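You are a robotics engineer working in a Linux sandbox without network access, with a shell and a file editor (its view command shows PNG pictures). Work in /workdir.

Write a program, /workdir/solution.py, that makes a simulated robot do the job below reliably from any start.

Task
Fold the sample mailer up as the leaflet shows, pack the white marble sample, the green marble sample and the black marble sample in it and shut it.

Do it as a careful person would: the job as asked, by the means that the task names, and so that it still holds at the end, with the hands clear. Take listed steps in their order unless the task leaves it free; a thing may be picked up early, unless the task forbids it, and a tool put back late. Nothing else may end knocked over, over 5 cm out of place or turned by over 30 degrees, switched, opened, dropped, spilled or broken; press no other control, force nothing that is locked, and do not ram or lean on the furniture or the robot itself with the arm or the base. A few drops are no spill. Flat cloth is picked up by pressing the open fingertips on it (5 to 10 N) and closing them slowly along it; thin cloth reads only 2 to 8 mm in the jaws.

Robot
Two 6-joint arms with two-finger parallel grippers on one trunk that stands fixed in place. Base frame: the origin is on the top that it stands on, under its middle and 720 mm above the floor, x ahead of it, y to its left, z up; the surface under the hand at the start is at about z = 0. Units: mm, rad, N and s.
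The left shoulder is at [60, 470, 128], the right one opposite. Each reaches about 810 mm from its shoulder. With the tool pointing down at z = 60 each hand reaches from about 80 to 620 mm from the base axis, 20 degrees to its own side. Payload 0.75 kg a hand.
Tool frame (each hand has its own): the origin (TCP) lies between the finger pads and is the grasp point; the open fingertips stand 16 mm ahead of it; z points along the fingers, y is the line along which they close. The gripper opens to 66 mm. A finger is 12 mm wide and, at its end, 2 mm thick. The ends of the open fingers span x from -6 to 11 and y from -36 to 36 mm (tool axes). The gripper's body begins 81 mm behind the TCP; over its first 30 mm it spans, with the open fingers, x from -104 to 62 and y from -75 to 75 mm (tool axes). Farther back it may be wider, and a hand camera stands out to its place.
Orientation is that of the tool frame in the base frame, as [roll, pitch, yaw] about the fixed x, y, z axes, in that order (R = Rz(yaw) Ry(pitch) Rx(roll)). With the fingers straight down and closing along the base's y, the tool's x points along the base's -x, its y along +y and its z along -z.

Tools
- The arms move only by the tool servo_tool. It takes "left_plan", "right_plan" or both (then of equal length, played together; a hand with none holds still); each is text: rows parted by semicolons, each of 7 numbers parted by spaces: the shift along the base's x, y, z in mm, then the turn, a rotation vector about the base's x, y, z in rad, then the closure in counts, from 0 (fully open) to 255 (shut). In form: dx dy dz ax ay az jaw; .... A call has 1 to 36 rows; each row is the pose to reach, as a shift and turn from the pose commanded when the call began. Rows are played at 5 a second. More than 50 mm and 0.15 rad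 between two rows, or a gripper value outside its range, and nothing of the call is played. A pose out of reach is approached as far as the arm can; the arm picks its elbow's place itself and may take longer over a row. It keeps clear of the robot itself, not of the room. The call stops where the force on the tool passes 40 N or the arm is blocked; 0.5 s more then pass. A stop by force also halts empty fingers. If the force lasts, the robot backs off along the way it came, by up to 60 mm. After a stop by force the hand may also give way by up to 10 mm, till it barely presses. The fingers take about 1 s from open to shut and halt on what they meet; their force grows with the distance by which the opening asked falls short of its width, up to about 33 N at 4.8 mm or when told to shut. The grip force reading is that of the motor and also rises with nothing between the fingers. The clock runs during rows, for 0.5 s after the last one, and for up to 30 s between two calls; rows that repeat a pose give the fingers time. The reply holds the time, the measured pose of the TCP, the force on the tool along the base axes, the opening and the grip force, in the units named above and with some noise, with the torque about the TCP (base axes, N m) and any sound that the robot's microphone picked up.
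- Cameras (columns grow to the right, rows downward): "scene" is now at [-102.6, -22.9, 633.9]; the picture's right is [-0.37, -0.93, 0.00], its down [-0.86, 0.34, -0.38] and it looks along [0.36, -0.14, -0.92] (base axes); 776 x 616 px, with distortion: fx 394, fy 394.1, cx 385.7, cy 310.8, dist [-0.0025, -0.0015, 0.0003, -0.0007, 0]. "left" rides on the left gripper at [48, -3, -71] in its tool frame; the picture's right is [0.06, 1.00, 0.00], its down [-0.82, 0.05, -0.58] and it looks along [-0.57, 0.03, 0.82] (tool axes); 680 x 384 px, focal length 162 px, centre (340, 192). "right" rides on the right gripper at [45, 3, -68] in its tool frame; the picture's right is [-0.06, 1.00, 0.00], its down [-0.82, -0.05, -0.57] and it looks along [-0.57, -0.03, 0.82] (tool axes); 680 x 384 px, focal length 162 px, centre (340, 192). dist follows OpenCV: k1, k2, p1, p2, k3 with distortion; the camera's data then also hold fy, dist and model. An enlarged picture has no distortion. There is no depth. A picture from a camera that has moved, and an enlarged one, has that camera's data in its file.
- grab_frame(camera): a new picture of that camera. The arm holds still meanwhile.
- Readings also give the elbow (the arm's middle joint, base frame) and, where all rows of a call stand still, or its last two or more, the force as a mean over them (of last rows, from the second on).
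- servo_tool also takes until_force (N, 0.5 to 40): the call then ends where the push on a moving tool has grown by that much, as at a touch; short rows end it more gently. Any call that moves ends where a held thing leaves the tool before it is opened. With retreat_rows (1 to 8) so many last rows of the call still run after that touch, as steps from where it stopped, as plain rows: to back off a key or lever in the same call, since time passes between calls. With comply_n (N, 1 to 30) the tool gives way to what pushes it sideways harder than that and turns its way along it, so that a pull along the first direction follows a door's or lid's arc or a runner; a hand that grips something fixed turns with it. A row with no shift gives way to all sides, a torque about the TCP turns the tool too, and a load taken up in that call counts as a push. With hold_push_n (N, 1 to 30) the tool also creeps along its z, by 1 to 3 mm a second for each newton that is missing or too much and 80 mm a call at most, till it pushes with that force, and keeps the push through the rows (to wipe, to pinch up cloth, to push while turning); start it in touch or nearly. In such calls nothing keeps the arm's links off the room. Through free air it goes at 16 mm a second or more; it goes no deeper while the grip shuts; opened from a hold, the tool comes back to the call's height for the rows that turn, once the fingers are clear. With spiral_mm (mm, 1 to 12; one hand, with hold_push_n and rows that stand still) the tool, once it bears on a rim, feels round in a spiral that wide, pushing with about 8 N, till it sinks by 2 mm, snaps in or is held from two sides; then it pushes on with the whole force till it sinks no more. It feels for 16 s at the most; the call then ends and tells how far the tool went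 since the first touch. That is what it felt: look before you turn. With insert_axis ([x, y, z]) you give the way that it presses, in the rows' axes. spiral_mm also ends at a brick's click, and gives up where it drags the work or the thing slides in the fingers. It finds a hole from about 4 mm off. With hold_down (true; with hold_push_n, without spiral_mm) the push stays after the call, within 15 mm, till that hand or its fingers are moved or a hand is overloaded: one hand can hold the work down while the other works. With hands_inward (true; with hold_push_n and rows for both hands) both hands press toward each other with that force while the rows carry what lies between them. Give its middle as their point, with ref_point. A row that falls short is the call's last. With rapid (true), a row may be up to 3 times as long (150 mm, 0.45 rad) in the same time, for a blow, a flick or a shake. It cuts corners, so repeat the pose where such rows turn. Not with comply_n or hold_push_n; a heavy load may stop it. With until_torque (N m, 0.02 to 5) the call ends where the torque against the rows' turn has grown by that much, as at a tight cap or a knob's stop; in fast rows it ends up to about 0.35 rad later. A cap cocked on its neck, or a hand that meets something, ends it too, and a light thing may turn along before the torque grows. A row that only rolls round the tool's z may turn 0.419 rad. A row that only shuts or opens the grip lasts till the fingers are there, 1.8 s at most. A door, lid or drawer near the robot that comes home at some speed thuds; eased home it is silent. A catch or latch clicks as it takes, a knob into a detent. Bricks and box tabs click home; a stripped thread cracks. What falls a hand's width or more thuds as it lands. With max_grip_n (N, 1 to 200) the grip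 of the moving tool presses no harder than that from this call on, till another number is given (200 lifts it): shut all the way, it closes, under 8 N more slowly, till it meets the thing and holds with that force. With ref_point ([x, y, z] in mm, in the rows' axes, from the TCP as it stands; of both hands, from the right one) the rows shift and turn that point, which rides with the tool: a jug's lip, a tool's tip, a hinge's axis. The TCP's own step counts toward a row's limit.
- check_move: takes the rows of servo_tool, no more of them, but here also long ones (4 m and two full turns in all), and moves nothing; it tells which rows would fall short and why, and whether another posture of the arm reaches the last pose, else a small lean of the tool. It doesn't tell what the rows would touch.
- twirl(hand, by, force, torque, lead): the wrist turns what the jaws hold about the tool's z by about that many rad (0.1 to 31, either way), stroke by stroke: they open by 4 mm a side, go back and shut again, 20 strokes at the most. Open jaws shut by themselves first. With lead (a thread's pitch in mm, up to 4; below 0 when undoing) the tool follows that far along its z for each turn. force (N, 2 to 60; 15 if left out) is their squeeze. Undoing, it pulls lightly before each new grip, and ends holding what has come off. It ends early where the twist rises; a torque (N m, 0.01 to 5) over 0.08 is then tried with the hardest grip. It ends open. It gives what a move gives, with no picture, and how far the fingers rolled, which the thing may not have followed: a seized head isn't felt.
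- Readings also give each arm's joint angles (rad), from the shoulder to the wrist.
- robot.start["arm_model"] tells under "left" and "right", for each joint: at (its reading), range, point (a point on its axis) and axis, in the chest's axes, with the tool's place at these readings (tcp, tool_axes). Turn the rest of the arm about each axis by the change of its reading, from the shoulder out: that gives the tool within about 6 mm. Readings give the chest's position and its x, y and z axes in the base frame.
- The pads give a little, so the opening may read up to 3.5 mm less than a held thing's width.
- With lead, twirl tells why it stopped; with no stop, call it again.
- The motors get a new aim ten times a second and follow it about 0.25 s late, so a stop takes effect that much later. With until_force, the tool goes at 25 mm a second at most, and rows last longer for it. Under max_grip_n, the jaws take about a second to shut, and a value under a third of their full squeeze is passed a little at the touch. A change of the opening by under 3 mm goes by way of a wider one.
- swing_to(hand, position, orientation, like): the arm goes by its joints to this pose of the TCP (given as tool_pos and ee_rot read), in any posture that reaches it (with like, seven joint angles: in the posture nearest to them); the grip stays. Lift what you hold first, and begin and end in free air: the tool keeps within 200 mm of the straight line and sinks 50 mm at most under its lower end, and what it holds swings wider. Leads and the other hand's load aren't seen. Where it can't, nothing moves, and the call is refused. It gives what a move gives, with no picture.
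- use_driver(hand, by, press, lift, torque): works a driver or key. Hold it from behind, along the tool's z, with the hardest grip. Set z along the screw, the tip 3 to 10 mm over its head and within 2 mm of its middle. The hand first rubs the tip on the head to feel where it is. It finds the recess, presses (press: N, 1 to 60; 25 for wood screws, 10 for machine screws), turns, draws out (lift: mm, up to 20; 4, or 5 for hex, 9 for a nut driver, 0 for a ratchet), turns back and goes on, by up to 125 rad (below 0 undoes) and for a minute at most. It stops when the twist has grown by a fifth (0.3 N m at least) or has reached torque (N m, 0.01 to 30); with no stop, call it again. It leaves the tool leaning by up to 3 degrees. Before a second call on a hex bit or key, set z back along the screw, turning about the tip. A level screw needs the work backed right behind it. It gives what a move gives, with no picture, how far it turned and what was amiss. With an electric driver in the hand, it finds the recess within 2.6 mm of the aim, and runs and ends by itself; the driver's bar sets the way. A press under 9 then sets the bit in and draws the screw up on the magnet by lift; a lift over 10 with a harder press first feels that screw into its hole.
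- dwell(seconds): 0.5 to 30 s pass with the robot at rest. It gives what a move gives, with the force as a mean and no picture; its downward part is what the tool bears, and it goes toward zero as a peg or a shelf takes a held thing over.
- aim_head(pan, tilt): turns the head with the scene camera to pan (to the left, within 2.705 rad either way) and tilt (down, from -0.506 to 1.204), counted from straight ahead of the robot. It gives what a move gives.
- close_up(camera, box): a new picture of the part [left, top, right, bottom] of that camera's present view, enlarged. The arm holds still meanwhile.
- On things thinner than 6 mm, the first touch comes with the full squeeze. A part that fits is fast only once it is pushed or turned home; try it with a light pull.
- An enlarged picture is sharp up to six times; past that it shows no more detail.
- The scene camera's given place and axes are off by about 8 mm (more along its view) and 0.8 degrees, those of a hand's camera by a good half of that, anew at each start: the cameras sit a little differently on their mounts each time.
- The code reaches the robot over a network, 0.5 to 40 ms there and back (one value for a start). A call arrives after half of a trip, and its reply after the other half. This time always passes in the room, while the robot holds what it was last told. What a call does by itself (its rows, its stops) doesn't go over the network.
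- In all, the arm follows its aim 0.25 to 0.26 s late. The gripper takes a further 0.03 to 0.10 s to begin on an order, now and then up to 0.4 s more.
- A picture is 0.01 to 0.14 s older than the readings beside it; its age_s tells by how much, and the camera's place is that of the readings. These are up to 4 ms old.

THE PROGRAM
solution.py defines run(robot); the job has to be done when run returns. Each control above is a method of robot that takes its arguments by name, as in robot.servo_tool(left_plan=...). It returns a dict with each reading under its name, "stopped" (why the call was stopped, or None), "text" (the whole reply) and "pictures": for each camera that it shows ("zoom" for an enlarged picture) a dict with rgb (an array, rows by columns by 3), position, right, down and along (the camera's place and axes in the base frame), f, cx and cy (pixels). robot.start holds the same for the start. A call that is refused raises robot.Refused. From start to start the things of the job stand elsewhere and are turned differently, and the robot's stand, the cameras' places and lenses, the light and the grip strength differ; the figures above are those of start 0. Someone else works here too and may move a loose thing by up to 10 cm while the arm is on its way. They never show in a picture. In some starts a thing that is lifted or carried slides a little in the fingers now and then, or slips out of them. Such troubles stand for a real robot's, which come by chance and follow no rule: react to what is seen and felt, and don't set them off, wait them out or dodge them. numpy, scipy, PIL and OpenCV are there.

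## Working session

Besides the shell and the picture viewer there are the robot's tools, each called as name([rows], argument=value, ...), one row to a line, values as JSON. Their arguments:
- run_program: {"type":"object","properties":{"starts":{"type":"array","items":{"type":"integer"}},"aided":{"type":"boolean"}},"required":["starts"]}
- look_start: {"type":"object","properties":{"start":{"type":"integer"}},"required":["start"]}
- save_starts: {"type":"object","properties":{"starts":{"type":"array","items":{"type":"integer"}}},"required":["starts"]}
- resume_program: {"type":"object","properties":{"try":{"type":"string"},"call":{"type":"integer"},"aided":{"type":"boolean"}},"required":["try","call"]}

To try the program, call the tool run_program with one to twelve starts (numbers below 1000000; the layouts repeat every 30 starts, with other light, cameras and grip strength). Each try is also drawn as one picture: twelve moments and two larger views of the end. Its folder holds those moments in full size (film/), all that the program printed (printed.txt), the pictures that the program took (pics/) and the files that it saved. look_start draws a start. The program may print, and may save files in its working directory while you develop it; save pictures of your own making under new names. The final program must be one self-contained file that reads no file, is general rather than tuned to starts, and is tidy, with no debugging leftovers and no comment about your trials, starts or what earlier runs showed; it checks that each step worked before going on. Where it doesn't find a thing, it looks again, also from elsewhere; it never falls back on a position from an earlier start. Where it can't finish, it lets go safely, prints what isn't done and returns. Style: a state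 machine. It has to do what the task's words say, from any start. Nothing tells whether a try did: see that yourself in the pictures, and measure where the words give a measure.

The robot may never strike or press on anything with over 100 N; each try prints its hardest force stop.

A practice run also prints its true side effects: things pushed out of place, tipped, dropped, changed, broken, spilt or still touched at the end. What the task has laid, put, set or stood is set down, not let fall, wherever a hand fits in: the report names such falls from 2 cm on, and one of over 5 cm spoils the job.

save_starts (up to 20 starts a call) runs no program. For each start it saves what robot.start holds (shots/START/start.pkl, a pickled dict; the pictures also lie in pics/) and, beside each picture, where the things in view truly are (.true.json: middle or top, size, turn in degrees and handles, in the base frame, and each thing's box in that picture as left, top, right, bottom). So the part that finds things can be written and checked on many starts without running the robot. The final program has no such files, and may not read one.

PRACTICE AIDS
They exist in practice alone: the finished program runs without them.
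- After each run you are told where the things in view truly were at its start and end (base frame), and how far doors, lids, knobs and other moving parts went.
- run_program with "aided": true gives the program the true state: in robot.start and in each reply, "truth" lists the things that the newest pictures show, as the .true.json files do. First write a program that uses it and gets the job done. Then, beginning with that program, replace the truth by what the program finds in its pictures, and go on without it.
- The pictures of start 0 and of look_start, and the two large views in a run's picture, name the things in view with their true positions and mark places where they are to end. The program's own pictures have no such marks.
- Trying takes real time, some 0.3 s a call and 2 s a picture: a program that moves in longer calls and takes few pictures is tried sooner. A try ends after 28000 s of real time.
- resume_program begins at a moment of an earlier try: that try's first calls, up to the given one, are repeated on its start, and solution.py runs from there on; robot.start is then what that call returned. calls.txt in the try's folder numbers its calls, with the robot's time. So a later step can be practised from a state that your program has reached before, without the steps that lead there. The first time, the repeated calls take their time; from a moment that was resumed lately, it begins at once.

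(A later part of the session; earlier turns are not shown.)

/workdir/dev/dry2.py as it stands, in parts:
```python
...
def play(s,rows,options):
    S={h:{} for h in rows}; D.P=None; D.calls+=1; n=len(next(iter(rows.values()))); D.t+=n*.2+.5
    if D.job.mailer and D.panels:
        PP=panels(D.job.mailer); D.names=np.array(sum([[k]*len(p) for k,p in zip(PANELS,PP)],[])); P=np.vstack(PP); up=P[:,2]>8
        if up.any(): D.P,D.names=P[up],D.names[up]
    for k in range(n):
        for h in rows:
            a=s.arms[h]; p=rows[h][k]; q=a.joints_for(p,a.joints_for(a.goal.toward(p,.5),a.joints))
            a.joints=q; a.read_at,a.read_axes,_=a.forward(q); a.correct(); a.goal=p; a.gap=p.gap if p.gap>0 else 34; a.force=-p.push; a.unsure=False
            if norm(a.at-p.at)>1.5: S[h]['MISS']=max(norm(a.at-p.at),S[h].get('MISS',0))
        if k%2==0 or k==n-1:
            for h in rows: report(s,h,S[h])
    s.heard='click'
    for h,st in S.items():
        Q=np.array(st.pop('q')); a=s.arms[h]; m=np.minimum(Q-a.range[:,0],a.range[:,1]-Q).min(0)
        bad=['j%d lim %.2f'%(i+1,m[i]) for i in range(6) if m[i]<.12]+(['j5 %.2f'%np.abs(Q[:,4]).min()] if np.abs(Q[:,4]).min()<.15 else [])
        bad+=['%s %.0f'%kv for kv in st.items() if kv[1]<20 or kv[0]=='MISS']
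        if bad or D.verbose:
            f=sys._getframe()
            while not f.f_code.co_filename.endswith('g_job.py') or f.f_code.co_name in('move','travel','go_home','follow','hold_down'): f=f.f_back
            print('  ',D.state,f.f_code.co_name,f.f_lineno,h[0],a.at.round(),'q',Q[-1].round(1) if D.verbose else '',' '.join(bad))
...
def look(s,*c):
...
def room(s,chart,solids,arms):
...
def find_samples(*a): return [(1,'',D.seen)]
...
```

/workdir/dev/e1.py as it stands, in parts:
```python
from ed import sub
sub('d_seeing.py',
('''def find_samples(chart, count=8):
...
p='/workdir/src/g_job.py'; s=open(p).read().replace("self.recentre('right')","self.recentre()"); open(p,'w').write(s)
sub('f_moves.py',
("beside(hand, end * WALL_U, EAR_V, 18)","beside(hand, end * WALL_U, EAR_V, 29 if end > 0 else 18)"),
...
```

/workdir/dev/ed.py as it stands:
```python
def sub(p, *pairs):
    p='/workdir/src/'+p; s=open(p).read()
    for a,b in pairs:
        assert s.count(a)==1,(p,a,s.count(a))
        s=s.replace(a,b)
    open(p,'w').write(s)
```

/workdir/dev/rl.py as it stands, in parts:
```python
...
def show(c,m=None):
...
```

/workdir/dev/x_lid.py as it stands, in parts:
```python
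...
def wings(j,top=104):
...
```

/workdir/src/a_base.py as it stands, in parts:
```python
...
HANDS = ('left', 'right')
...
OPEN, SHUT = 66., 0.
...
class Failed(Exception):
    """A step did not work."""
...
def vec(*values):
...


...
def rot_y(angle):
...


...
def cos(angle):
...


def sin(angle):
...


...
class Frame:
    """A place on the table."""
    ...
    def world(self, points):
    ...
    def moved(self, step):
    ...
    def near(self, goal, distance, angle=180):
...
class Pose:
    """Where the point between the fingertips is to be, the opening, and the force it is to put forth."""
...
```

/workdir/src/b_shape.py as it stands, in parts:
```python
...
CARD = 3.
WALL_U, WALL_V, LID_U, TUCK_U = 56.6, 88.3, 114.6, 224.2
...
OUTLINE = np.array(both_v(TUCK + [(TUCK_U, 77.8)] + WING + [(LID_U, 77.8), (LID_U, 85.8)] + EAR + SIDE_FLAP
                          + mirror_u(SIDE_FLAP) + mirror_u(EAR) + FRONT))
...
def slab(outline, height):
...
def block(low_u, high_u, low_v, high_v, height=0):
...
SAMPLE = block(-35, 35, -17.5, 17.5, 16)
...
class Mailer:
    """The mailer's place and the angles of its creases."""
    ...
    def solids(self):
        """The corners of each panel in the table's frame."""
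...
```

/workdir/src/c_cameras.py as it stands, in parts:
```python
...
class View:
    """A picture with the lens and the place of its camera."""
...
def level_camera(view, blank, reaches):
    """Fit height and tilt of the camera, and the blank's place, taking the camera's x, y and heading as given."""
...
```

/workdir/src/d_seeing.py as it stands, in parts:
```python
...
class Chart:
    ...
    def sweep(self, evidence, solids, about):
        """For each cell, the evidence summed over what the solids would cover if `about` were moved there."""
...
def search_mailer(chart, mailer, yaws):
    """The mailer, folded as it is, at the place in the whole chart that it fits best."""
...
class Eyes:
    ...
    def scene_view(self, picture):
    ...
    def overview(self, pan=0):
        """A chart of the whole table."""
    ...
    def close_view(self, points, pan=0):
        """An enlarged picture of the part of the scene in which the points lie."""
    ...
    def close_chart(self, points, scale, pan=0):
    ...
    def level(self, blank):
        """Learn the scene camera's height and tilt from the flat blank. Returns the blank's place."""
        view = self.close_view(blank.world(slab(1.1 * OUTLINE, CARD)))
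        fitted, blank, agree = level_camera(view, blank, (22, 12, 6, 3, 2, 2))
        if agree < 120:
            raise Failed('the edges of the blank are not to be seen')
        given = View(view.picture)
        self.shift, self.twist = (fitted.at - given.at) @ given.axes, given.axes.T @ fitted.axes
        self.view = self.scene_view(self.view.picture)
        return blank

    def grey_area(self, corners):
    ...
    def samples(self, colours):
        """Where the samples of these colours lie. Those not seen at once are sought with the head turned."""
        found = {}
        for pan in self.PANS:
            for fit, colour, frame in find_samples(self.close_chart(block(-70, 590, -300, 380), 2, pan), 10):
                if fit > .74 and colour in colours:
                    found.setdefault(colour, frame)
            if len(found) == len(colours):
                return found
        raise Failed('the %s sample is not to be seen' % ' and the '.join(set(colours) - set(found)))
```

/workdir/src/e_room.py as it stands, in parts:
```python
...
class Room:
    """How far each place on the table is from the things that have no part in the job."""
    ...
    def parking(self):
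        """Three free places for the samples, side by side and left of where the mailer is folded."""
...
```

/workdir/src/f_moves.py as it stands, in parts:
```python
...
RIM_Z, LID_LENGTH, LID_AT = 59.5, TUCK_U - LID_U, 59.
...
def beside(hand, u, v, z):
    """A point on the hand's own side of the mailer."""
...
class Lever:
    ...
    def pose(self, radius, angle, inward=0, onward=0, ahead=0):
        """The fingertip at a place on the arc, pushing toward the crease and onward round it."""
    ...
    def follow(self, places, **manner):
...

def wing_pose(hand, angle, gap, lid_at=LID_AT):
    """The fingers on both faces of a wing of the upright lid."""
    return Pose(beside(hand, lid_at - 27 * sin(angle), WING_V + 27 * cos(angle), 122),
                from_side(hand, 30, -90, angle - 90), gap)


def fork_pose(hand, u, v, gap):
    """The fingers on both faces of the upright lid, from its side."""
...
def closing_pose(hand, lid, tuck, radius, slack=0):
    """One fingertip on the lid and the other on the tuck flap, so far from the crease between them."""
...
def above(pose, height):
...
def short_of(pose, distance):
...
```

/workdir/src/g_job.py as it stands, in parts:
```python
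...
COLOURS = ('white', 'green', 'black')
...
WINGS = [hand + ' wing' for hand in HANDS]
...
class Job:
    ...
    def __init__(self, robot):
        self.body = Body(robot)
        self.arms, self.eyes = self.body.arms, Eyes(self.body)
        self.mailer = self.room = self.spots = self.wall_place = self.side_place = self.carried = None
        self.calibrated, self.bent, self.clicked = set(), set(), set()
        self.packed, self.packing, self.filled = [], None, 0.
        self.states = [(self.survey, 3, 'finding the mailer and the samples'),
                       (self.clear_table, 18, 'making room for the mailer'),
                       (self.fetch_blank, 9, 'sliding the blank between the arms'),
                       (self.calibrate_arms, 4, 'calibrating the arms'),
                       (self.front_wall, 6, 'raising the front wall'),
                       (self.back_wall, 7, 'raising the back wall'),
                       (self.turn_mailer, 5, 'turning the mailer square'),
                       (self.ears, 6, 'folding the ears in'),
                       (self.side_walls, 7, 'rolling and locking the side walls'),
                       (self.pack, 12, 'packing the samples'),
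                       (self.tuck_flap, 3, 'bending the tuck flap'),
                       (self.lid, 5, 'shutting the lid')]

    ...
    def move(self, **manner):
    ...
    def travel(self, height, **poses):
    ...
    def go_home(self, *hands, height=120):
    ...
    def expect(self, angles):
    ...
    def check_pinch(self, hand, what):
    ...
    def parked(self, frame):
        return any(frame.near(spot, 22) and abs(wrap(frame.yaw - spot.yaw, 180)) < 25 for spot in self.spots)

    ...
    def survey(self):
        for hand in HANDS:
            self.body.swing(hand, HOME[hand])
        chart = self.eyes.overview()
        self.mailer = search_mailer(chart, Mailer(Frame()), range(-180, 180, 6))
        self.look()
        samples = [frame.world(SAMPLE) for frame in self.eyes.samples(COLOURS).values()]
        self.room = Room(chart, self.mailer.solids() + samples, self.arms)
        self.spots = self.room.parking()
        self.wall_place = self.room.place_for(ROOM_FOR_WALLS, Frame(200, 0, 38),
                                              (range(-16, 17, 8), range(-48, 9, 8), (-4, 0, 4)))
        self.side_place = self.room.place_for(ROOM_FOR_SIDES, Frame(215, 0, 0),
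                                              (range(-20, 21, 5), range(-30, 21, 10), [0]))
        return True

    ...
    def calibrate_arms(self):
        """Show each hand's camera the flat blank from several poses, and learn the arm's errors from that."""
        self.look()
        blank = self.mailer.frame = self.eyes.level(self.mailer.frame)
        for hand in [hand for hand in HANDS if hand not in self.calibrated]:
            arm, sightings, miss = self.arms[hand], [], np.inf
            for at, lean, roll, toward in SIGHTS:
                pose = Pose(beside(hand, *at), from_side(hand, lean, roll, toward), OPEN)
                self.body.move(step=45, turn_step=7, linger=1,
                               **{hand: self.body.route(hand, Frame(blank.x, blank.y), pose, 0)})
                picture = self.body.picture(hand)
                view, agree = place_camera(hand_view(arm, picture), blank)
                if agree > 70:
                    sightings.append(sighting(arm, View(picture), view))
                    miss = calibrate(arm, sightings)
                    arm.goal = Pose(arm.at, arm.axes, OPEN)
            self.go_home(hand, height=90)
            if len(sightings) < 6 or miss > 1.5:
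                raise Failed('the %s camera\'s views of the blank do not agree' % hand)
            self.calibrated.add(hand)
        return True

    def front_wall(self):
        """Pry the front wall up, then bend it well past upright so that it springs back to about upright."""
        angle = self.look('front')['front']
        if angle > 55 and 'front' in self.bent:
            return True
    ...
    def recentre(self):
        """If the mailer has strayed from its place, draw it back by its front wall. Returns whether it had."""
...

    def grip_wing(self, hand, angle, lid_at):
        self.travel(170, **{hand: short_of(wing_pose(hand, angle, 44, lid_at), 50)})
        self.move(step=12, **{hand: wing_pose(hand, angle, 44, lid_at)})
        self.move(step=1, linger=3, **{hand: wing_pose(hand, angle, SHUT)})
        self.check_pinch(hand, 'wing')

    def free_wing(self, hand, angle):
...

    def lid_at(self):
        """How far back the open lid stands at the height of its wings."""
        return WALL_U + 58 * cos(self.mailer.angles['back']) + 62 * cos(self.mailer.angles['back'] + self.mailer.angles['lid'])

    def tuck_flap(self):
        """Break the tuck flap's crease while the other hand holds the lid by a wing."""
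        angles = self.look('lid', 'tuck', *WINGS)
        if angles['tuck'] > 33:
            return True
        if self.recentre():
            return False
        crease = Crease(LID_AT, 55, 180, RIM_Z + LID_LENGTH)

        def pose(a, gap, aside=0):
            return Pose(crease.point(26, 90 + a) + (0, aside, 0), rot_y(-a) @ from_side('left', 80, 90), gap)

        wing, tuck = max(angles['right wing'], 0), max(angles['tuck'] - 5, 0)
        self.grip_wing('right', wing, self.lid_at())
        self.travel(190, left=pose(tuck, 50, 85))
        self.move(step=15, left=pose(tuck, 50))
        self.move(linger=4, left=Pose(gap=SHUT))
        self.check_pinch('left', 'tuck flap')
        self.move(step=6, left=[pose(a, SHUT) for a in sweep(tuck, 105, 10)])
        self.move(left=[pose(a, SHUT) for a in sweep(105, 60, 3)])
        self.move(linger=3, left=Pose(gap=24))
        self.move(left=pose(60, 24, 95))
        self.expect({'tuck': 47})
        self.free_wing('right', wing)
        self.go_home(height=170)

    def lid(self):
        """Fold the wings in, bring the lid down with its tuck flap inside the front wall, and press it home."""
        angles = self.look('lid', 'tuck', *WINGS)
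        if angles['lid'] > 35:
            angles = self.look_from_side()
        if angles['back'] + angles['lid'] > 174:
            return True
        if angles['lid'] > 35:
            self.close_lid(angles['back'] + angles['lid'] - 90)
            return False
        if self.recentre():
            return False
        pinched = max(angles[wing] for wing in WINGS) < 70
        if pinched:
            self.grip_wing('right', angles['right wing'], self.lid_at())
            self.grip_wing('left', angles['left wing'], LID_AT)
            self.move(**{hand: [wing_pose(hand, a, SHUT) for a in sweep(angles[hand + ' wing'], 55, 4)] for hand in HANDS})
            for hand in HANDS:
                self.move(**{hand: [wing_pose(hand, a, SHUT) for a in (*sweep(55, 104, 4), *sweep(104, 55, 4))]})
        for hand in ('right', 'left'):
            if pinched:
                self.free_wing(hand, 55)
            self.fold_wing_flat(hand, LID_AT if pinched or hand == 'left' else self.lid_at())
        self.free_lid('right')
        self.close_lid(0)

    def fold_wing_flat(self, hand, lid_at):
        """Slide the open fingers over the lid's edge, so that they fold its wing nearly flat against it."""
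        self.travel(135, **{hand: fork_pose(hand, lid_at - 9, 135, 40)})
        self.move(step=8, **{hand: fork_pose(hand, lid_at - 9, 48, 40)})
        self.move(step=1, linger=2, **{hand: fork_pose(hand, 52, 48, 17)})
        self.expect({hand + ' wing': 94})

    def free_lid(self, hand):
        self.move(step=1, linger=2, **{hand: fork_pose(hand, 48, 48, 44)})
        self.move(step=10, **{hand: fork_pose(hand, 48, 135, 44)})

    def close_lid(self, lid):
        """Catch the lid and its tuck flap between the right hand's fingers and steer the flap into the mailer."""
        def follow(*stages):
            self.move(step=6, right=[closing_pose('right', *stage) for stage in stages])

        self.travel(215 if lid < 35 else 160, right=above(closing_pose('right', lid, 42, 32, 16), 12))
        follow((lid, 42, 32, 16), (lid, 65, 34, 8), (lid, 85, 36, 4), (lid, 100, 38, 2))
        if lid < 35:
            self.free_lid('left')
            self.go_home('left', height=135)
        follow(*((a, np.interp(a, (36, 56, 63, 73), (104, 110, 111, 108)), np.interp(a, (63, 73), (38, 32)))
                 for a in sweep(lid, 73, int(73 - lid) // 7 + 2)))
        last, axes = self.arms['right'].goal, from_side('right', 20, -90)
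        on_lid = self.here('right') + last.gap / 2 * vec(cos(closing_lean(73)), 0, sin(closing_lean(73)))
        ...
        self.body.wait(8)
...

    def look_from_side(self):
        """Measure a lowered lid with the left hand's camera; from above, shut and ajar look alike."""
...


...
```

```bash
cd /workdir; for r in 109 115 114 90; do echo == $r; grep -n "fold_wing_flat" runs/060_start$r/trace.txt | head -12 | cut -c1-150 | sed 's/fold_wing_flat/fwf/'; done; ls runs/060_start115/mark_* | sed 's/.*mark_//' | sort -n | tail -8 | tr '\n' ' '; grep -n "STATE lid\|STATE tuck" runs/060_start1{09,15}/log.txt
```

```text
== 109
695:#706 t1169 fwf:1777<lid:1771 | r [  50. -135.  118.] e[ 0.1 -0.3  0.1] F[ 1. -0.  1.] g39.9
696:#707 t1171 fwf:1778<lid:1771 | r [ 50. -48. 118.] e[-1.3 -1.6 -2.6] F[-2. -3.  0.] g40.1
697:#708 t1173 fwf:1779<lid:1771 | r [ 52. -48. 118.] e[ 0.5 -1.1 -1.3] F[-0. -0.  0.] g10.3
700:#711 t1181 fwf:1777<lid:1771 | l [ 50. 135. 118.] e[3.  0.5 1.4] F[ 1. -1.  2.] g40.5
701:#712 t1182 fwf:1777<lid:1771 | l [ 50. 135. 118.] e[2.6 0.2 1.1] F[ 0. -1.  1.] g40.5
702:#713 t1183 fwf:1777<lid:1771 | l [ 50. 135. 118.] e[ 0.5 -0.   0.1] F[ 1. -1.  1.] g40.5
703:#714 t1186 fwf:1778<lid:1771 | l [ 50.  48. 118.] e[2.8 0.2 0.8] F[-2.  2.  1.] g40.5
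704:#715 t1187 fwf:1779<lid:1771 | l [ 52.  48. 118.] e[3.9 0.9 0. ] F[-1.  3.  0.] g16.9
720:#732 t1234 fwf:1777<lid:1771 | r [  30.5 -135.   118. ] e[ 1.1 -0.5  0.8] F[ 1. -1.  1.] g40.0
721:#733 t1235 fwf:1777<lid:1771 | r [  30.5 -135.   118. ] e[ 1.1 -0.3  0.5] F[0. 0. 2.] g40.0
722:#734 t1236 fwf:1777<lid:1771 | r [  30.5 -135.   118. ] e[ 0.4  0.7 -0.4] F[ 2.  1. -1.] g40.0
723:#735 t1238 fwf:1778<lid:1771 | r [ 30.5 -48.  118. ] e[-0.3 -1.5 -1.9] F[-2. -4.  0.] g40.0
== 115
662:#673 t1105 fwf:1777<lid:1771 | r [  50. -135.  118.] e[ 0.3 -1.   0.8] F[ 1. -0.  2.] g40.7
663:#674 t1106 fwf:1777<lid:1771 | r [  50. -135.  118.] e[ 0.3 -1.5 -1.5] F[-0. -1.  0.] g40.7
664:#675 t1106 fwf:1777<lid:1771 | r [  50. -135.  118.] e[ 0.6 -0.9 -0.6] F[-0. -0.  1.] g40.7
665:#676 t1107 fwf:1777<lid:1771 | r [  50. -135.  118.] e[ 0.3  0.  -0.2] F[ 0. -1. -1.] g40.7
666:#677 t1110 fwf:1778<lid:1771 | r [ 50. -48. 118.] e[-2.9 -1.9 -1.7] F[-3. -3. -0.] g40.8
667:#678 t1112 fwf:1779<lid:1771 | r [ 52. -48. 118.] e[-1.7 -1.4 -1.4] F[-3. -2. -2.] g17.9
671:#682 t1121 fwf:1777<lid:1771 | l [ 50. 135. 118.] e[ 0.4  0.4 -1.4] F[ 1. -0.  1.] g40.9
672:#683 t1121 fwf:1777<lid:1771 | l [ 50. 135. 118.] e[-1.3  1.2 -2. ] F[ 2. -1. -0.] g40.9
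673:#684 t1122 fwf:1777<lid:1771 | l [ 50. 135. 118.] e[0.3 0.5 2. ] F[ 0.  1. -1.] g40.9
674:#685 t1123 fwf:1777<lid:1771 | l [ 50. 135. 118.] e[ 0.  -0.   0.1] F[-2.  2. -0.] g40.9
675:#686 t1126 fwf:1778<lid:1771 | l [ 50.  48. 118.] e[ 0.2  1.5 -0.7] F[-2.  2.  0.] g40.9
676:#687 t1127 fwf:1779<lid:1771 | l [ 52.  48. 118.] e[ 3.6  2.9 -0.8] F[-0.  1.  0.] g15.1
== 114
658:#671 t1111 fwf:1777<lid:1771 | r [  50. -135.  118.] e[0.4 1.2 1.4] F[2. 0. 2.] g40.4
659:#672 t1112 fwf:1777<lid:1771 | r [  50. -135.  118.] e[-0.4  1.1  0.6] F[-1.  0.  2.] g40.4
660:#673 t1112 fwf:1777<lid:1771 | r [  50. -135.  118.] e[-0.5  1.1  0.7] F[-1. -0.  0.] g40.4
661:#674 t1113 fwf:1777<lid:1771 | r [  50. -135.  118.] e[0.6 0.3 0.4] F[1. 2. 1.] g40.4
662:#675 t1116 fwf:1778<lid:1771 | r [ 50. -48. 118.] e[-1.8  0.1 -1.3] F[-2. -3. -0.] g40.8
663:#676 t1117 fwf:1779<lid:1771 | r [ 52. -48. 118.] e[-1.5  0.4 -1.2] F[-2. -1.  1.] g17.2
666:#679 t1125 fwf:1777<lid:1771 | l [ 50. 135. 118.] e[ 0.4 -1.5  0.1] F[-1. -0.  0.] g40.5
667:#680 t1126 fwf:1777<lid:1771 | l [ 50. 135. 118.] e[-1.7 -1.4 -1.2] F[-3.  1.  0.] g40.5
668:#681 t1127 fwf:1777<lid:1771 | l [ 50. 135. 118.] e[ 0.1 -1.4  0.3] F[ 1. -1. -1.] g40.5
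669:#682 t1128 fwf:1777<lid:1771 | l [ 50. 135. 118.] e[ 0.3 -0.1  0.4] F[ 2. -2. -1.] g40.5
670:#683 t1130 fwf:1778<lid:1771 | l [ 50.  48. 118.] e[-1.3 -1.3 -1.4] F[-2.  3.  0.] g40.8
671:#684 t1133 fwf:1779<lid:1771 | l [ 52.  48. 118.] e[ 1.7 -1.5 -0.3] F[ 1.  1. -0.] g16.1
== 90
659:#671 t1115 fwf:1777<lid:1771 | r [  50. -135.  118.] e[-1.3 -0.6  0.3] F[ 0. -0.  1.] g39.7
660:#672 t1116 fwf:1777<lid:1771 | r [  50. -135.  118.] e[-0.7 -0.2 -0.2] F[-2. -2.  0.] g39.7
661:#673 t1119 fwf:1778<lid:1771 | r [ 50. -48. 118.] e[-1.6  0.1 -2.4] F[-2. -3.  0.] g39.8
662:#674 t1120 fwf:1779<lid:1771 | r [ 52. -48. 118.] e[ 1.5  0.8 -1.5] F[-1. -1.  2.] g15.4
665:#677 t1129 fwf:1777<lid:1771 | l [ 50. 135. 118.] e[-0.4  1.6  2.3] F[1. 1. 1.] g40.6
666:#678 t1131 fwf:1777<lid:1771 | l [ 50. 135. 118.] e[-0.6  1.7  2.1] F[-1. -0.  2.] g40.6
667:#679 t1132 fwf:1777<lid:1771 | l [ 50. 135. 118.] e[ 0.9  1.  -0.8] F[-0.  1.  2.] g40.6
668:#680 t1134 fwf:1777<lid:1771 | l [ 50. 135. 118.] e[2.  0.9 1.1] F[ 2. -1. -0.] g40.6
669:#681 t1136 fwf:1778<lid:1771 | l [ 50.  48. 118.] e[1.8 1.4 2.2] F[-3.  3.  0.] g40.4
670:#682 t1138 fwf:1779<lid:1771 | l [ 52.  48. 118.] e[1.2 1.  1.9] F[-1.  2. -0.] g17.2
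636.pkl 654.pkl 655.pkl 706.pkl 723.pkl 734.pkl 765.pkl 776.pkl runs/060_start109/log.txt:189:#669 t1085 STATE tuck_flap cpu 67
runs/060_start109/log.txt:192:#689 t1127 STATE tuck_flap cpu 69
runs/060_start109/log.txt:195:#690 t1127 STATE lid cpu 70
runs/060_start109/log.txt:200:#730 t1228 STATE lid cpu 71
runs/060_start109/log.txt:206:#761 t1307 STATE lid cpu 73
runs/060_start109/log.txt:211:#776 t1342 STATE lid cpu 75
runs/060_start109/log.txt:215:#804 t1417 STATE lid cpu 76
runs/060_start115/log.txt:176:#636 t1024 STATE tuck_flap cpu 60
runs/060_start115/log.txt:179:#654 t1062 STATE tuck_flap cpu 61
runs/060_start115/log.txt:182:#655 t1062 STATE lid cpu 62
runs/060_start115/log.txt:187:#706 t1178 STATE lid cpu 64
runs/060_start115/log.txt:192:#723 t1211 STATE lid cpu 66
runs/060_start115/log.txt:195:#734 t1231 STATE lid cpu 67
runs/060_start115/log.txt:199:#765 t1311 STATE lid cpu 68
runs/060_start115/log.txt:203:#776 t1336 STATE lid cpu 69
```

```bash
cd /workdir; sed -n 195,222p runs/060_start109/log.txt | cut -c1-210 | sed 's/lbe=.*liw=[0-9]* //'; echo; sed -n 182,208p runs/060_start115/log.txt | cut -c1-210; grep -n "close_lid" runs/060_start115/trace.txt | head -12 | cut -c1-170
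```

```text
#690 t1127 STATE lid cpu 70
#691 t1127   look (197.0 -33.8 1.5) bare 3 l=2 t=44 lw=-0 rw=1
#691 t1127      true (211.0 -23.0 1.0) rlw=2
#725 t1220 !! close_lid:1800<lid:1773 stopped in row 12 (right hand): the force on the tool passed its limit at 40 N (the readings are from after the stop); the commanded pose is now the measured one
#725 t1220 FAILED close_lid:1800<lid:1773 a hand was stopped: stopped in row 12 (right hand): the force on the tool passed its limit at 40 N (the readings are from after the stop); the commanded pose is now the
#730 t1228 STATE lid cpu 71
#731 t1228   look (188.1 -29.3 -1.5) bare 19 l=28 t=49 lw=27 rw=87
#731 t1228      true (202.0 -19.0 -2.0) llw=26 rlw=88
#741 t1256 !! free_lid:1783<lid:1772 stopped in row 6 (left hand): the held thing left the tool; the commanded pose is now the measured one
#744 t1265 !! close_lid:1791<lid:1773 stopped in row 26 (right hand): the held thing left the tool; the commanded pose is now the measured one
#758 t1299    wait close_lid:1802<lid:1773 low=90 lfe=90 bw=84 fw=89 tf=76 rlw=96
#761 t1307 STATE lid cpu 73
#762 t1307   look (235.6 -12.8 -17.7) bare 4519 l=39 t=100 lw=55 rw=73
#762 t1307      true (236.0 -17.0 125.0) rlw=96
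#764 t1307   look (221.2 -27.2 124.6) bare 8 l=-9 t=72 lw=94 rw=94
#764 t1307      true (236.0 -17.0 125.0) rlw=96
#776 t1342 STATE lid cpu 75
#777 t1342   look (195.3 -28.3 0.8) bare 0 l=-7 t=100 lw=17 rw=96
#777 t1342      true (210.0 -18.0 1.0) llw=15 rlw=96
#801 t1409    wait close_lid:1802<lid:1773 tf=84 fw=89 l=95 rwt=84 rfe=90 rlw=97 riw=96 row=90 lwt=92 bw=87 rbe=90 lfe=90
#804 t1417 STATE lid cpu 76
#805 t1417   look (189.7 -28.6 1.3) bare 12 l=90 t=79 lw=-4 rw=97
#805 t1417      true (206.0 -18.0 2.0) llw=-29
#808 t1423   look (190.5 -31.4 2.2) bare 0 l=92 t=77
#808 t1423      true (206.0 -18.0 2.0) bw=87 fw=89 l=91 lfe=90 liw=87 llw=-29 low=90 lwt=92 tf=88
#809 t1428 END cpu 78
#809 t1428      true (206.0 -18.0 2.0) llw=-29
#809 t1428 [('(226.0 -26.0 -178.0)', 11.0, 0, (np.float64(20.0), np.float64(-9.0))), ('(223.0 45.0 -178.0)', 11.0, 0, (np.float64(19.0), np.float64(62.0))), ('(225.0 10.0 -178.0)', 11.0, 0, (np.float64(20.0), n

#655 t1062 STATE lid cpu 62
#656 t1062   look (201.4 3.4 1.0) bare 0 l=1 t=90 lw=1 rw=1
#656 t1062      true (214.0 6.0 1.0) lwt=82 rlw=1
#679 t1112 !! free_wing:1716<lid:1770 stopped in row 1 (right hand): the held thing left the tool; the commanded pose is now the measured one
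#703 t1170    wait close_lid:1802<lid:1773 tf=110 l=34 rlw=92 rwt=82 fw=89 bw=91 riw=97 row=90 lwt=94 rfe=90 llw=22
#706 t1178 STATE lid cpu 64
#707 t1178   look (163.3 -17.9 -0.4) bare 0 l=87 t=-7 lw=85 rw=84
#707 t1178      true (161.0 -16.0 0.0) llw=24 rlw=92
#712 t1186   look (148.9 -18.1 -1.2) bare 756 l=27 t=52
#712 t1186      true (161.0 -16.0 0.0) bw=91 fw=89 l=18 lbe=90 lfe=90 liw=85 llw=24 low=90 lwt=94 tf=66
#723 t1211 STATE lid cpu 66
#724 t1211   look (197.7 24.0 11.2) bare 0 l=31 t=63 lw=25 rw=109
#724 t1211      true (211.0 26.0 11.0) lbe=90 llw=24 lwt=94
#734 t1231 STATE lid cpu 67
#735 t1231   look (198.6 17.7 -0.0) bare 0 l=24 t=36 lw=24 rw=86
#735 t1231      true (212.0 20.0 -1.0) llw=24 low=90 lwt=94
#762 t1304    wait close_lid:1802<lid:1773 l=21 llw=85 tf=89 lwt=93 bw=85 lbe=89 rlw=98 liw=87 low=90 lfe=90 rwt=83
#765 t1311 STATE lid cpu 68
#766 t1311   look (206.2 33.7 29.3) bare 592 l=23 t=97 lw=82 rw=80
#766 t1311      true (219.0 42.0 -148.0) rfe=90 rlw=98 rwt=83
#770 t1324 FAILED check_pinch:1259<grip_front_wall:1595<recentre:1583<lid:1759 the left hand has no hold on the front wall
#776 t1336 STATE lid cpu 69
#777 t1336   look (204.2 2.7 47.9) bare 73 l=31 t=63 lw=53 rw=63
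#777 t1336      true (214.0 6.0 -134.0) llw=79 rfe=90 rwt=91
#783 t1346 FAILED check_pinch:1259<grip_front_wall:1595<recentre:1583<lid:1759 the right hand has no hold on the front wall
#788 t1353 END cpu 70
#788 t1353      true (234.0 35.0 -121.0) rfe=90 rwt=91 tf=59
679:#690 t1138 close_lid:1791<lid:1773 | r [ 55.7 -29.2 215. ] e[ 2.  -1.6 -3.5] F[-2. -3. -2.] g37.5
680:#691 t1139 close_lid:1791<lid:1773 | r [ 57.2  -8.  205.9] e[ 0.9 -2.6 -1. ] F[2. 3. 1.] g37.5
681:#692 t1140 close_lid:1791<lid:1773 | r [ 57.2  -8.  205.9] e[ 1.4 -0.3 -3.8] F[-1. -4. -1.] g37.5
682:#693 t1141 close_lid:1791<lid:1773 | r [ 57.2  -8.  205.9] e[-0.9  0.9  5.8] F[2. 3. 0.] g37.5
683:#694 t1142 close_lid:1791<lid:1773 | r [ 57.2  -8.  205.9] e[-1.4  0.5 -4.2] F[0. 0. 2.] g37.5
684:#695 t1144 follow:1789<close_lid:1792<lid:1773 | r [ 41.5  -8.  164. ] e[2.1 0.4 4.7] F[3. 4. 4.] g41.3
685:#696 t1146 free_lid:1783<close_lid:1794<lid:1773 | l [ 48.  48. 118.] e[1.  1.  1.1] F[ 3. -2. -1.] g44.2
686:#697 t1148 free_lid:1784<close_lid:1794<lid:1773 | l [ 48. 135. 118.] e[ 0.4  0.2 -0.5] F[ 2. -2. -0.] g44.2
687:#698 t1153 close_lid:1795<lid:1773 | l [ 35.8 396.  200. ] e[ 0.1  1.8 -1.4] F[-0.  1. -1.] g44.2
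688:#699 t1159 follow:1789<close_lid:1796<lid:1773 | r [-26.9  -8.   70.3] e[19.3  5.7 22.4] F[ 3. -3. 19.] g48.4
689:#700 t1162 close_lid:1800<lid:1773 | r [-53.  -8.  62.] e[39.3  9.9 34.7] F[ 8. -3. 31.] g66.1
690:#702 t1170 close_lid:1802<lid:1773 grab_frame
```

```bash
cd /workdir/dev; cp -r ../src ../src_060; python3 - <<'E'
from ed import sub
sub('d_seeing.py',
('''        """Learn the scene camera's height and tilt from the flat blank. Returns the blank's place."""
        view = self.close_view(blank.world(slab(1.1 * OUTLINE, CARD)))
        fitted, blank, agree = level_camera(view, blank, (22, 12, 6, 3, 2, 2))
        if agree < 120:
            raise Failed('the edges of the blank are not to be seen')
        given = View(view.picture)
        self.shift, self.twist = (fitted.at - given.at) @ given.axes, given.axes.T @ fitted.axes
        self.view = self.scene_view(self.view.picture)
        return blank
''','''        """Learn the scene camera's height and tilt from the flat blank. Returns the blank's place, if its edges show."""
        view = self.close_view(blank.world(slab(1.1 * OUTLINE, CARD)))
        fitted, blank, agree = level_camera(view, blank, (22, 12, 6, 3, 2, 2))
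        if agree < 120:
            return None
        self.twist = View(view.picture).axes.T @ fitted.axes
        self.adopt(fitted.at - view.at)
        return blank

    def adopt(self, shift):
        """Take the scene camera to be so far from where it was thought to be."""
        self.shift = self.shift + shift @ View(self.view.picture).axes
        self.view = self.scene_view(self.view.picture)
'''),
('''            for fit, colour, frame in find_samples(self.close_chart(block(-70, 590, -300, 380), 2, pan), 10):
                if fit > .74 and colour in colours:
''','''            for fit, colour, frame in find_samples(self.close_chart(block(-70, 600, -300, 380), 2, pan), 10):
                if fit > .68 and colour in colours and -35 < frame.x < 565 and -260 < frame.y < 335:
'''))
sub('f_moves.py',
('''def wing_pose(hand, angle, gap, lid_at=LID_AT):''','''def wing_pose(hand, angle, gap):'''),
('''beside(hand, lid_at - 27 * sin(angle)''','''beside(hand, LID_AT - 27 * sin(angle)'''))
sub('g_job.py',
('''                       (self.calibrate_arms, 4, 'calibrating the arms'),
''','''                       (self.calibrate_arms, 4, 'calibrating the arms'),
                       (self.find_room, 3, 'choosing where to fold'),
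                       (self.fetch_blank, 5, 'sliding the blank to that place'),
'''),
('''any(frame.near(spot, 22) and''','''any(frame.near(spot, 35) and'''),
('''        chart = self.eyes.overview()
        self.mailer = search_mailer(chart, Mailer(Frame()), range(-180, 180, 6))
        self.look()
        samples = [frame.world(SAMPLE) for frame in self.eyes.samples(COLOURS).values()]
        self.room = Room(chart, self.mailer.solids() + samples, self.arms)
        self.spots = self.room.parking()
''','''        self.mailer = search_mailer(self.eyes.overview(), Mailer(Frame()), range(-180, 180, 6))
        self.look()
        self.mailer.frame = self.eyes.level(self.mailer.frame) or self.mailer.frame
        self.find_room()
        self.spots = self.room.parking()
        return True

    def find_room(self):
        """Chart what else is on the table, and choose the places for the folding."""
        chart = self.eyes.overview()
        samples = [frame.world(SAMPLE) for frame in self.eyes.samples(COLOURS).values()]
        self.room = Room(chart, self.mailer.solids() + samples, self.arms)
'''),
('''        blank = self.mailer.frame = self.eyes.level(self.mailer.frame)
''','''        blank = self.eyes.level(self.mailer.frame)
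        if not blank:
            raise Failed('the edges of the blank are not to be seen')
'''),
('''            self.calibrated.add(hand)
        return True
''','''            self.calibrated.add(hand)
        common = np.mean([arm.shift for arm in self.arms.values()], 0) * (1, 1, 0)
        for part in (self.eyes, *self.arms.values()):
            part.adopt(-common)
        self.mailer.frame = blank.moved(-common)
        return True
'''),
('''    def grip_wing(self, hand, angle, lid_at):
        self.travel(170, **{hand: short_of(wing_pose(hand, angle, 44, lid_at), 50)})
        self.move(step=12, **{hand: wing_pose(hand, angle, 44, lid_at)})
        self.move(step=1, linger=3, **{hand: wing_pose(hand, angle, SHUT)})
        self.check_pinch(hand, 'wing')
''','''    def at_lid(self, pose):
        """A pose at the upright lid, carried over to the lid as it leans."""
        back, lid = self.mailer.angles['back'], self.mailer.angles['lid']
        hinge, lean = vec(LID_AT, 0, RIM_Z), rot_y(90 - back - lid)
        return Pose(hinge + (RIM_Z * cos(back), 0, 0) + lean @ (pose.at - hinge), lean @ pose.axes, pose.gap)

    def grip_wing(self, hand, angle):
        """Pinch a wing, and set the lid upright by it."""
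        around = self.at_lid(wing_pose(hand, angle, 44))
        self.travel(170, **{hand: short_of(around, 50)})
        self.move(step=12, **{hand: around})
        self.move(step=2, linger=4, **{hand: wing_pose(hand, angle, SHUT)})
        self.check_pinch(hand, 'wing')
        self.expect({'back': 90, 'lid': 0})
'''),
('''    def lid_at(self):
        """How far back the open lid stands at the height of its wings."""
        return WALL_U + 58 * cos(self.mailer.angles['back']) + 62 * cos(self.mailer.angles['back'] + self.mailer.angles['lid'])

''',''),
('''self.grip_wing('right', wing, self.lid_at())''','''self.grip_wing('right', wing)'''),
('''        if angles['back'] + angles['lid'] > 174:
            return True
        if angles['lid'] > 35:
            self.close_lid(angles['back'] + angles['lid'] - 90)
            return False
        if self.recentre():
            return False
        pinched = max(angles[wing] for wing in WINGS) < 70
        if pinched:
            self.grip_wing('right', angles['right wing'], self.lid_at())
            self.grip_wing('left', angles['left wing'], LID_AT)
            self.move(**{hand: [wing_pose(hand, a, SHUT) for a in sweep(angles[hand + ' wing'], 55, 4)] for hand in HANDS})
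            for hand in HANDS:
                self.move(**{hand: [wing_pose(hand, a, SHUT) for a in (*sweep(55, 104, 4), *sweep(104, 55, 4))]})
        for hand in ('right', 'left'):
            if pinched:
                self.free_wing(hand, 55)
            self.fold_wing_flat(hand, LID_AT if pinched or hand == 'left' else self.lid_at())
        self.free_lid('right')
        self.close_lid(0)

    def fold_wing_flat(self, hand, lid_at):
        """Slide the open fingers over the lid's edge, so that they fold its wing nearly flat against it."""
        self.travel(135, **{hand: fork_pose(hand, lid_at - 9, 135, 40)})
        self.move(step=8, **{hand: fork_pose(hand, lid_at - 9, 48, 40)})
        self.move(step=1, linger=2, **{hand: fork_pose(hand, 52, 48, 17)})
        self.expect({hand + ' wing': 94})

    def free_lid(self, hand):
        self.move(step=1, linger=2, **{hand: fork_pose(hand, 48, 48, 44)})
        self.move(step=10, **{hand: fork_pose(hand, 48, 135, 44)})
''','''        lowered = angles['back'] + angles['lid'] - 90
        outside = {hand: angles[hand + ' wing'] for hand in ('right', 'left') if angles[hand + ' wing'] < 55}
        if lowered > 50 and outside:
            raise Failed('a wing is outside the mailer')
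        if lowered > 84:
            return True
        if lowered > 35 and not outside:
            return self.close_lid(lowered)
        if lowered < 12 and self.recentre():
            return False
        self.fold_wings(outside)
        self.close_lid(0)

    def fold_wings(self, outside):
        """Fold both wings in, first bending those that stand out at the given angles. The left hand keeps the lid."""
        for hand in ('right', 'left'):
            if hand in outside:
                self.grip_wing(hand, outside[hand])
            else:
                self.fold_wing_flat(hand)
        if outside:
            self.move(**{hand: [wing_pose(hand, a, SHUT) for a in sweep(angle, 55, 4)] for hand, angle in outside.items()})
        for hand in outside:
            self.move(**{hand: [wing_pose(hand, a, SHUT) for a in (*sweep(55, 104, 4), *sweep(104, 55, 4))]})
        for hand in outside:
            self.free_wing(hand, 55)
            self.fold_wing_flat(hand)
        self.free_lid('right')

    def fold_wing_flat(self, hand):
        """Slide the open fingers over the lid's edge, so that they fold its wing nearly flat against it."""
        self.travel(135, **{hand: self.at_lid(fork_pose(hand, 50, 135, 40))})
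        self.move(step=8, **{hand: self.at_lid(fork_pose(hand, 50, 42, 40))})
        self.move(step=2, linger=5, **{hand: fork_pose(hand, 53, 42, 12)})
        self.expect({'back': 90, 'lid': 0, hand + ' wing': 94})

    def free_lid(self, hand):
        self.move(step=1, linger=2, **{hand: fork_pose(hand, 48, 42, 44)})
        self.move(step=10, **{hand: fork_pose(hand, 48, 135, 44)})
'''),
('''        self.travel(215 if lid < 35 else 160, right=above(closing_pose('right', lid, 42, 32, 16), 12))
        follow((lid, 42, 32, 16), (lid, 65, 34, 8), (lid, 85, 36, 4), (lid, 100, 38, 2))
        if lid < 35:
            self.free_lid('left')
            self.go_home('left', height=135)
        follow(*((a, np.interp(a, (36, 56, 63, 73), (104, 110, 111, 108)), np.interp(a, (63, 73), (38, 32)))
                 for a in sweep(lid, 73, int(73 - lid) // 7 + 2)))
''','''        def lower(first, last):
            follow(*((a, np.interp(a, (36, 56, 63, 73), (104, 110, 111, 108)), np.interp(a, (63, 73), (38, 32)))
                     for a in sweep(first, last, int(abs(last - first)) // 7 + 2)))

        self.travel(215 if lid < 35 else 160, right=above(closing_pose('right', lid, 42, 32, 16), 12))
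        follow((lid, 42, 32, 16), (lid, 65, 34, 8), (lid, 85, 36, 4), (lid, 100, 38, 2))
        if lid < 35:
            self.free_lid('left')
            self.go_home('left', height=135)
            lower(lid, 48)
            self.check_wings(48)
        lower(max(lid, 48), 73)
'''),
('''    def look_from_side(self):''','''    def check_wings(self, lid):
        """See that the wings of the lid, lowered so far, have gone in between the side walls."""
        self.expect({'lid': lid, 'tuck': 106})
        place, angles = self.mailer.frame, self.look(*WINGS)
        if min(angles[wing] for wing in WINGS) < 55:
            raise Failed('a wing has caught on its side wall')
        if self.mailer.frame.near(place, 8, 3):
            self.mailer.frame = place

    def look_from_side(self):'''))
E
cat > r1.py <<'E'
RESUME=('060_start115',655)
WATCH = {'fold_wing_flat': (('left', 'right'), 'llw rlw l bw'), 'free_lid': (('left', 'right'), 'llw rlw l bw'), 'wait': 1}
E
cd ..; ./mk dbg2.py r1.py; cd dev; python3 dry2.py -p 3 29 2>&1 | grep -v "^   \(front\|back\|ears\|side\|clear\|pack\|calib\|fetch\|turn\)" | cut -c1-150 | head -40
```

```text
start 3
   lid lower 672 r [217.  12. 105.] q  body:tuck 17
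   lid close_lid 685 r [182.  12.  62.] q  body:lid 20
start 29
   lid lower 672 r [217.  12. 105.] q  body:tuck 17
   lid close_lid 685 r [182.  12.  62.] q  body:lid 20
```

resume_program(try="060_start115", call=655, aided=true)

```text
start 115: the program ran to its end; ended at 1188 s after 70 calls; force stops 0; side effects: none; picture: runs/061_start115/film.png
truly, at the start (base frame, mm): sample mailer middle [18.0, -180.0, 2.0], turned -116.0 degrees; marble sample middle [190.0, -102.0, 8.0], turned 125.0 degrees; sample mailer inside top [22.0, -182.0, 3.0], turned -116.0 degrees; marble sample middle [326.0, -115.0, 8.0], turned -7.0 degrees; marble sample middle [124.0, 56.0, 8.0], turned 19.0 degrees; tumbler barrel middle [365.0, 375.0, 50.0], turned -90.0 degrees; leaflet middle [578.0, 590.0, 133.0], turned -90.0 degrees; tumbler frame middle [315.0, 613.0, 48.0], turned -90.0 degrees; thumb nut middle [345.0, 265.0, 8.0], turned 90.0 degrees; barrel lid middle [245.0, 265.0, 13.0], turned -90.0 degrees; sample mailer tuck flap middle [243.0, -288.0, 2.0], turned to -0.0 degrees (shut 90.0, open 0.0); sample mailer right lid wing middle [129.0, -342.0, 2.0], turned to 0.0 degrees (shut 90.0, open 0.0); leaflet middle [504.0, -222.0, 133.0], turned -90.0 degrees; sample mailer lid middle [171.0, -253.0, 2.0], turned to 0.0 degrees (shut 90.0, open 0.0); plain roller middle [315.0, 842.0, 25.0], turned -90.0 degrees; sample mailer right back ear middle [47.0, -316.0, 2.0], turned to 0.0 degrees (shut 90.0, open 0.0)
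truly, at the end (base frame, mm): sample mailer middle [215.0, 9.0, 2.0], turned -89.0 degrees; sample mailer inside top [219.0, 10.0, 3.0], turned -89.0 degrees; tumbler barrel middle [365.0, 375.0, 50.0], turned -90.0 degrees; barrel lid middle [245.0, 265.0, 13.0], turned -90.0 degrees; bearing block middle [190.0, 535.0, 14.0], turned -93.0 degrees; thumb nut middle [345.0, 265.0, 8.0], turned 90.0 degrees; bearing block middle [190.0, 595.0, 14.0], turned -80.0 degrees; tumbler frame middle [315.0, 613.0, 48.0], turned -90.0 degrees; bearing block middle [190.0, 655.0, 14.0], turned -98.0 degrees; leaflet middle [506.0, -223.0, 133.0], turned -91.0 degrees; sample mailer left wall top middle [213.0, 95.0, 60.0], turned to 81.6 degrees (shut 90.0, open 0.0); sample mailer left outer wall middle [213.0, 98.0, 31.0], turned to 89.6 degrees (shut 90.0, open 0.0); sample mailer left inner wall middle [213.0, 91.0, 32.0], turned to 97.6 degrees (shut 90.0, open 0.0); sample mailer left lid wing middle [216.0, 83.0, 36.0], turned to 100.0 degrees (shut 90.0, open 0.0); bearing block middle [190.0, 715.0, 14.0], turned -85.0 degrees; sample mailer right wall top middle [217.0, -76.0, 60.0], turned to 82.0 degrees (shut 90.0, open 0.0)
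truly, parts that move: sample mailer tuck flap turns from 90 (shut) to 0 (open) degrees: -0 at the start, -8.4 to 111.8 on the way, 86.4 at the end; sample mailer right lid wing turns from 90 (shut) to 0 (open) degrees: 0 at the start, 0 to 166.5 on the way, 97.4 at the end; sample mailer lid turns from 90 (shut) to 0 (open) degrees: 0 at the start, -0.1 to 93 on the way, 93 at the end; sample mailer right back ear turns from 90 (shut) to 0 (open) degrees: 0 at the start, -25 to 129.2 on the way, 89.5 at the end; sample mailer left lid wing turns from 90 (shut) to 0 (open) degrees: -0 at the start, -0.1 to 171.5 on the way, 100 at the end; sample mailer back wall turns from 90 (shut) to 0 (open) degrees: -0 at the start, -0.1 to 147.1 on the way, 89.5 at the end; sample mailer left inner wall turns from 90 (shut) to 0 (open) degrees: 0 at the start, 0 to 109.8 on the way, 97.6 at the end; sample mailer left wall top turns from 90 (shut) to 0 (open) degrees: 0 at the start, -0.3 to 97.3 on the way, 81.6 at the end
The mailer is folded, packed and shut.
```

```bash
cd /workdir; cut -c1-200 runs/061_start115/log.txt; grep -n "close_lid\|fold_wing" runs/061_start115/trace.txt | grep -v grab_frame | cut -c1-160 | tail -22
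```

```text
#655 t0 STATE lid cpu 1
#656 t0   look (201.5 3.4 1.0) bare 0 l=1 t=91 lw=1 rw=1
#656 t0      true (214.0 6.0 1.0) lbe=90 liw=98 low=90 lwt=82 rlw=1
#679 t1108    w fold_wing_flat 1809 llw=54 rlw=136 l=3 | r F[-3. -3.  0.] g40.6
#682 t1111    w fold_wing_flat 1810 llw=56 rlw=166 l=3 bw=86 | r F[-1. -2.  1.] g11.8
#688 t1122    w fold_wing_flat 1809 llw=140 rlw=166 l=1 bw=86 | l F[-2.  3.  0.] g40.1
#691 t1124    w fold_wing_flat 1810 llw=169 rlw=166 l=2 bw=86 | l F[-3.  2.  1.] g11.5
#694 t1126    w free_lid 1814 llw=168 rlw=137 l=1 bw=86 | r F[ 2.  2. -0.] g44.1
#697 t1128    w free_lid 1815 llw=169 rlw=99 l=0 bw=86 | r F[ 1.  1. -1.] g44.1
#706 t1142    w free_lid 1814 llw=144 rlw=99 l=3 bw=86 | l F[ 2. -2. -1.] g44.1
#709 t1145    w free_lid 1815 llw=102 rlw=99 l=3 bw=86 | l F[ 1. -1.  0.] g43.8
#712 t1154   look (197.3 6.6 0.2) bare 2 lw=80 rw=89
#712 t1154      true (210.0 9.0 0.0) bw=88 fw=89 l=48 llw=102 lwt=82 rfe=90 riw=97 rlw=99 row=90 rwt=82 tf=112
#717 t1170    wait close_lid:1838<lid:1788 fw=89 tf=86 l=93 rfe=90 rwt=82 rlw=97 riw=97 row=90 llw=100 rbe=90 lfe=90
#720 t1177 STATE lid cpu 3
#721 t1177   look (202.0 7.1 1.2) bare 0 l=44 t=88 lw=84 rw=91
#721 t1177      true (215.0 9.0 1.0) lbe=90 low=90 lwt=82
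#724 t1183   look (203.3 4.7 0.9) bare 0 l=88 t=88
#724 t1183      true (215.0 9.0 1.0) bw=90 l=93 lbe=90 lfe=90 liw=98 llw=100 low=90 lwt=82 tf=86
#725 t1188 END cpu 4
#725 t1188      true (215.0 9.0 1.0) lbe=90 lfe=90 liw=98 low=90 lwt=82
#725 t1188 [('(217.0 57.0 179.0)', 11.0, 0, (np.float64(3.0), np.float64(48.0))), ('(220.0 -40.0 -175.0)', 11.0, 0, (np.float64(4.0), np.float64(-49.0))), ('(216.0 8.0 -178.0)', 11.0, 0, (np.float64(1
29:#684 t1113 free_wing:1744<fold_wings:1802<lid:1787 | l [ 12.3 109.7 174. ] e[0.4 0.9 1.5] F[ 0. -0. -2.] g23.9
30:#685 t1119 fold_wing_flat:1808<fold_wings:1803<lid:1787 | l [ 50. 135. 118.] e[-0.4 -0.8  0.1] F[ 1. -0.  1.] g39.8
31:#686 t1122 fold_wing_flat:1809<fold_wings:1803<lid:1787 | l [ 50.  42. 118.] e[-2.4  0.1 -0.7] F[-2.  3.  0.] g40.1
34:#689 t1124 fold_wing_flat:1810<fold_wings:1803<lid:1787 | l [ 53.  42. 118.] e[ 0.5  0.4 -0.6] F[-3.  2.  1.] g11.5
37:#692 t1126 free_lid:1814<fold_wings:1804<lid:1787 | r [ 48. -42. 118.] e[-0.5 -1.   0.5] F[ 2.  2. -0.] g44.1
40:#695 t1128 free_lid:1815<fold_wings:1804<lid:1787 | r [  48. -135.  118.] e[-0.3 -1.  -0.9] F[ 1.  1. -1.] g44.1
43:#698 t1134 close_lid:1826<lid:1788 | r [ 55.7 -29.2 215. ] e[ 0.  -0.7 -2. ] F[-2. -4. -1.] g37.8
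44:#699 t1136 close_lid:1826<lid:1788 | r [ 57.2  -8.  205.9] e[-1.5 -1.3  3.1] F[2. 4. 2.] g37.8
45:#700 t1137 close_lid:1826<lid:1788 | r [ 57.2  -8.  205.9] e[-1.5 -0.8 -0.9] F[-1. -4. -2.] g37.8
46:#701 t1137 close_lid:1826<lid:1788 | r [ 57.2  -8.  205.9] e[ 1.4 -1.3 -0.7] F[-2. -4. -2.] g37.8
47:#702 t1138 close_lid:1826<lid:1788 | r [ 57.2  -8.  205.9] e[0.6 1.2 1.2] F[-2. -4. -2.] g37.8
48:#703 t1141 follow:1820<close_lid:1827<lid:1788 | r [ 41.5  -8.  164. ] e[ 3.1 -1.3  7.9] F[1. 3. 4.] g41.5
49:#704 t1142 free_lid:1814<close_lid:1829<lid:1788 | l [ 48.  42. 118.] e[ 0.9 -1.1  0.8] F[ 2. -2. -1.] g44.1
52:#707 t1145 free_lid:1815<close_lid:1829<lid:1788 | l [ 48. 135. 118.] e[ 0.5 -1.   1.6] F[ 1. -1.  0.] g43.8
55:#710 t1150 close_lid:1830<lid:1788 | l [ 35.4 396.1 200. ] e[ 1.6  1.1 -0. ] F[ 0. -0. -2.] g43.8
56:#711 t1154 follow:1820<close_lid:1831<lid:1788 | r [-18.2  -8.  105. ] e[-3.9  2.   1.4] F[-1.  0.  3.] g46.2
57:#712 t1154 look:1247<check_wings:1847<close_lid:1832<lid:1788 close_up
58:#713 t1158 follow:1820<close_lid:1833<lid:1788 | r [-26.9  -8.   70.3] e[-3.9  1.9  0.9] F[0. 1. 4.] g43.9
59:#714 t1161 close_lid:1836<lid:1788 | r [-53.  -8.  62.] e[ 3.5 -4.3 -2. ] F[ 1. -4. 14.] g66.1
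62:#718 t1171 close_lid:1839<lid:1788 | r [-53.  -8.  85.] e[-0.  -1.5  0.7] F[ 0.  0. -2.] g66.0
63:#719 t1172 close_lid:1840<lid:1788 | r [-53. -60. 150.] e[-0.8  0.7 -0.3] F[ 0.  3. -0.] g66.0
64:#720 t1177 close_lid:1842<lid:1788 | r [  71.1 -424.7  230. ] e[ 0.  -3.5 -1.6] F[-1. -0. -1.] g66.0
```

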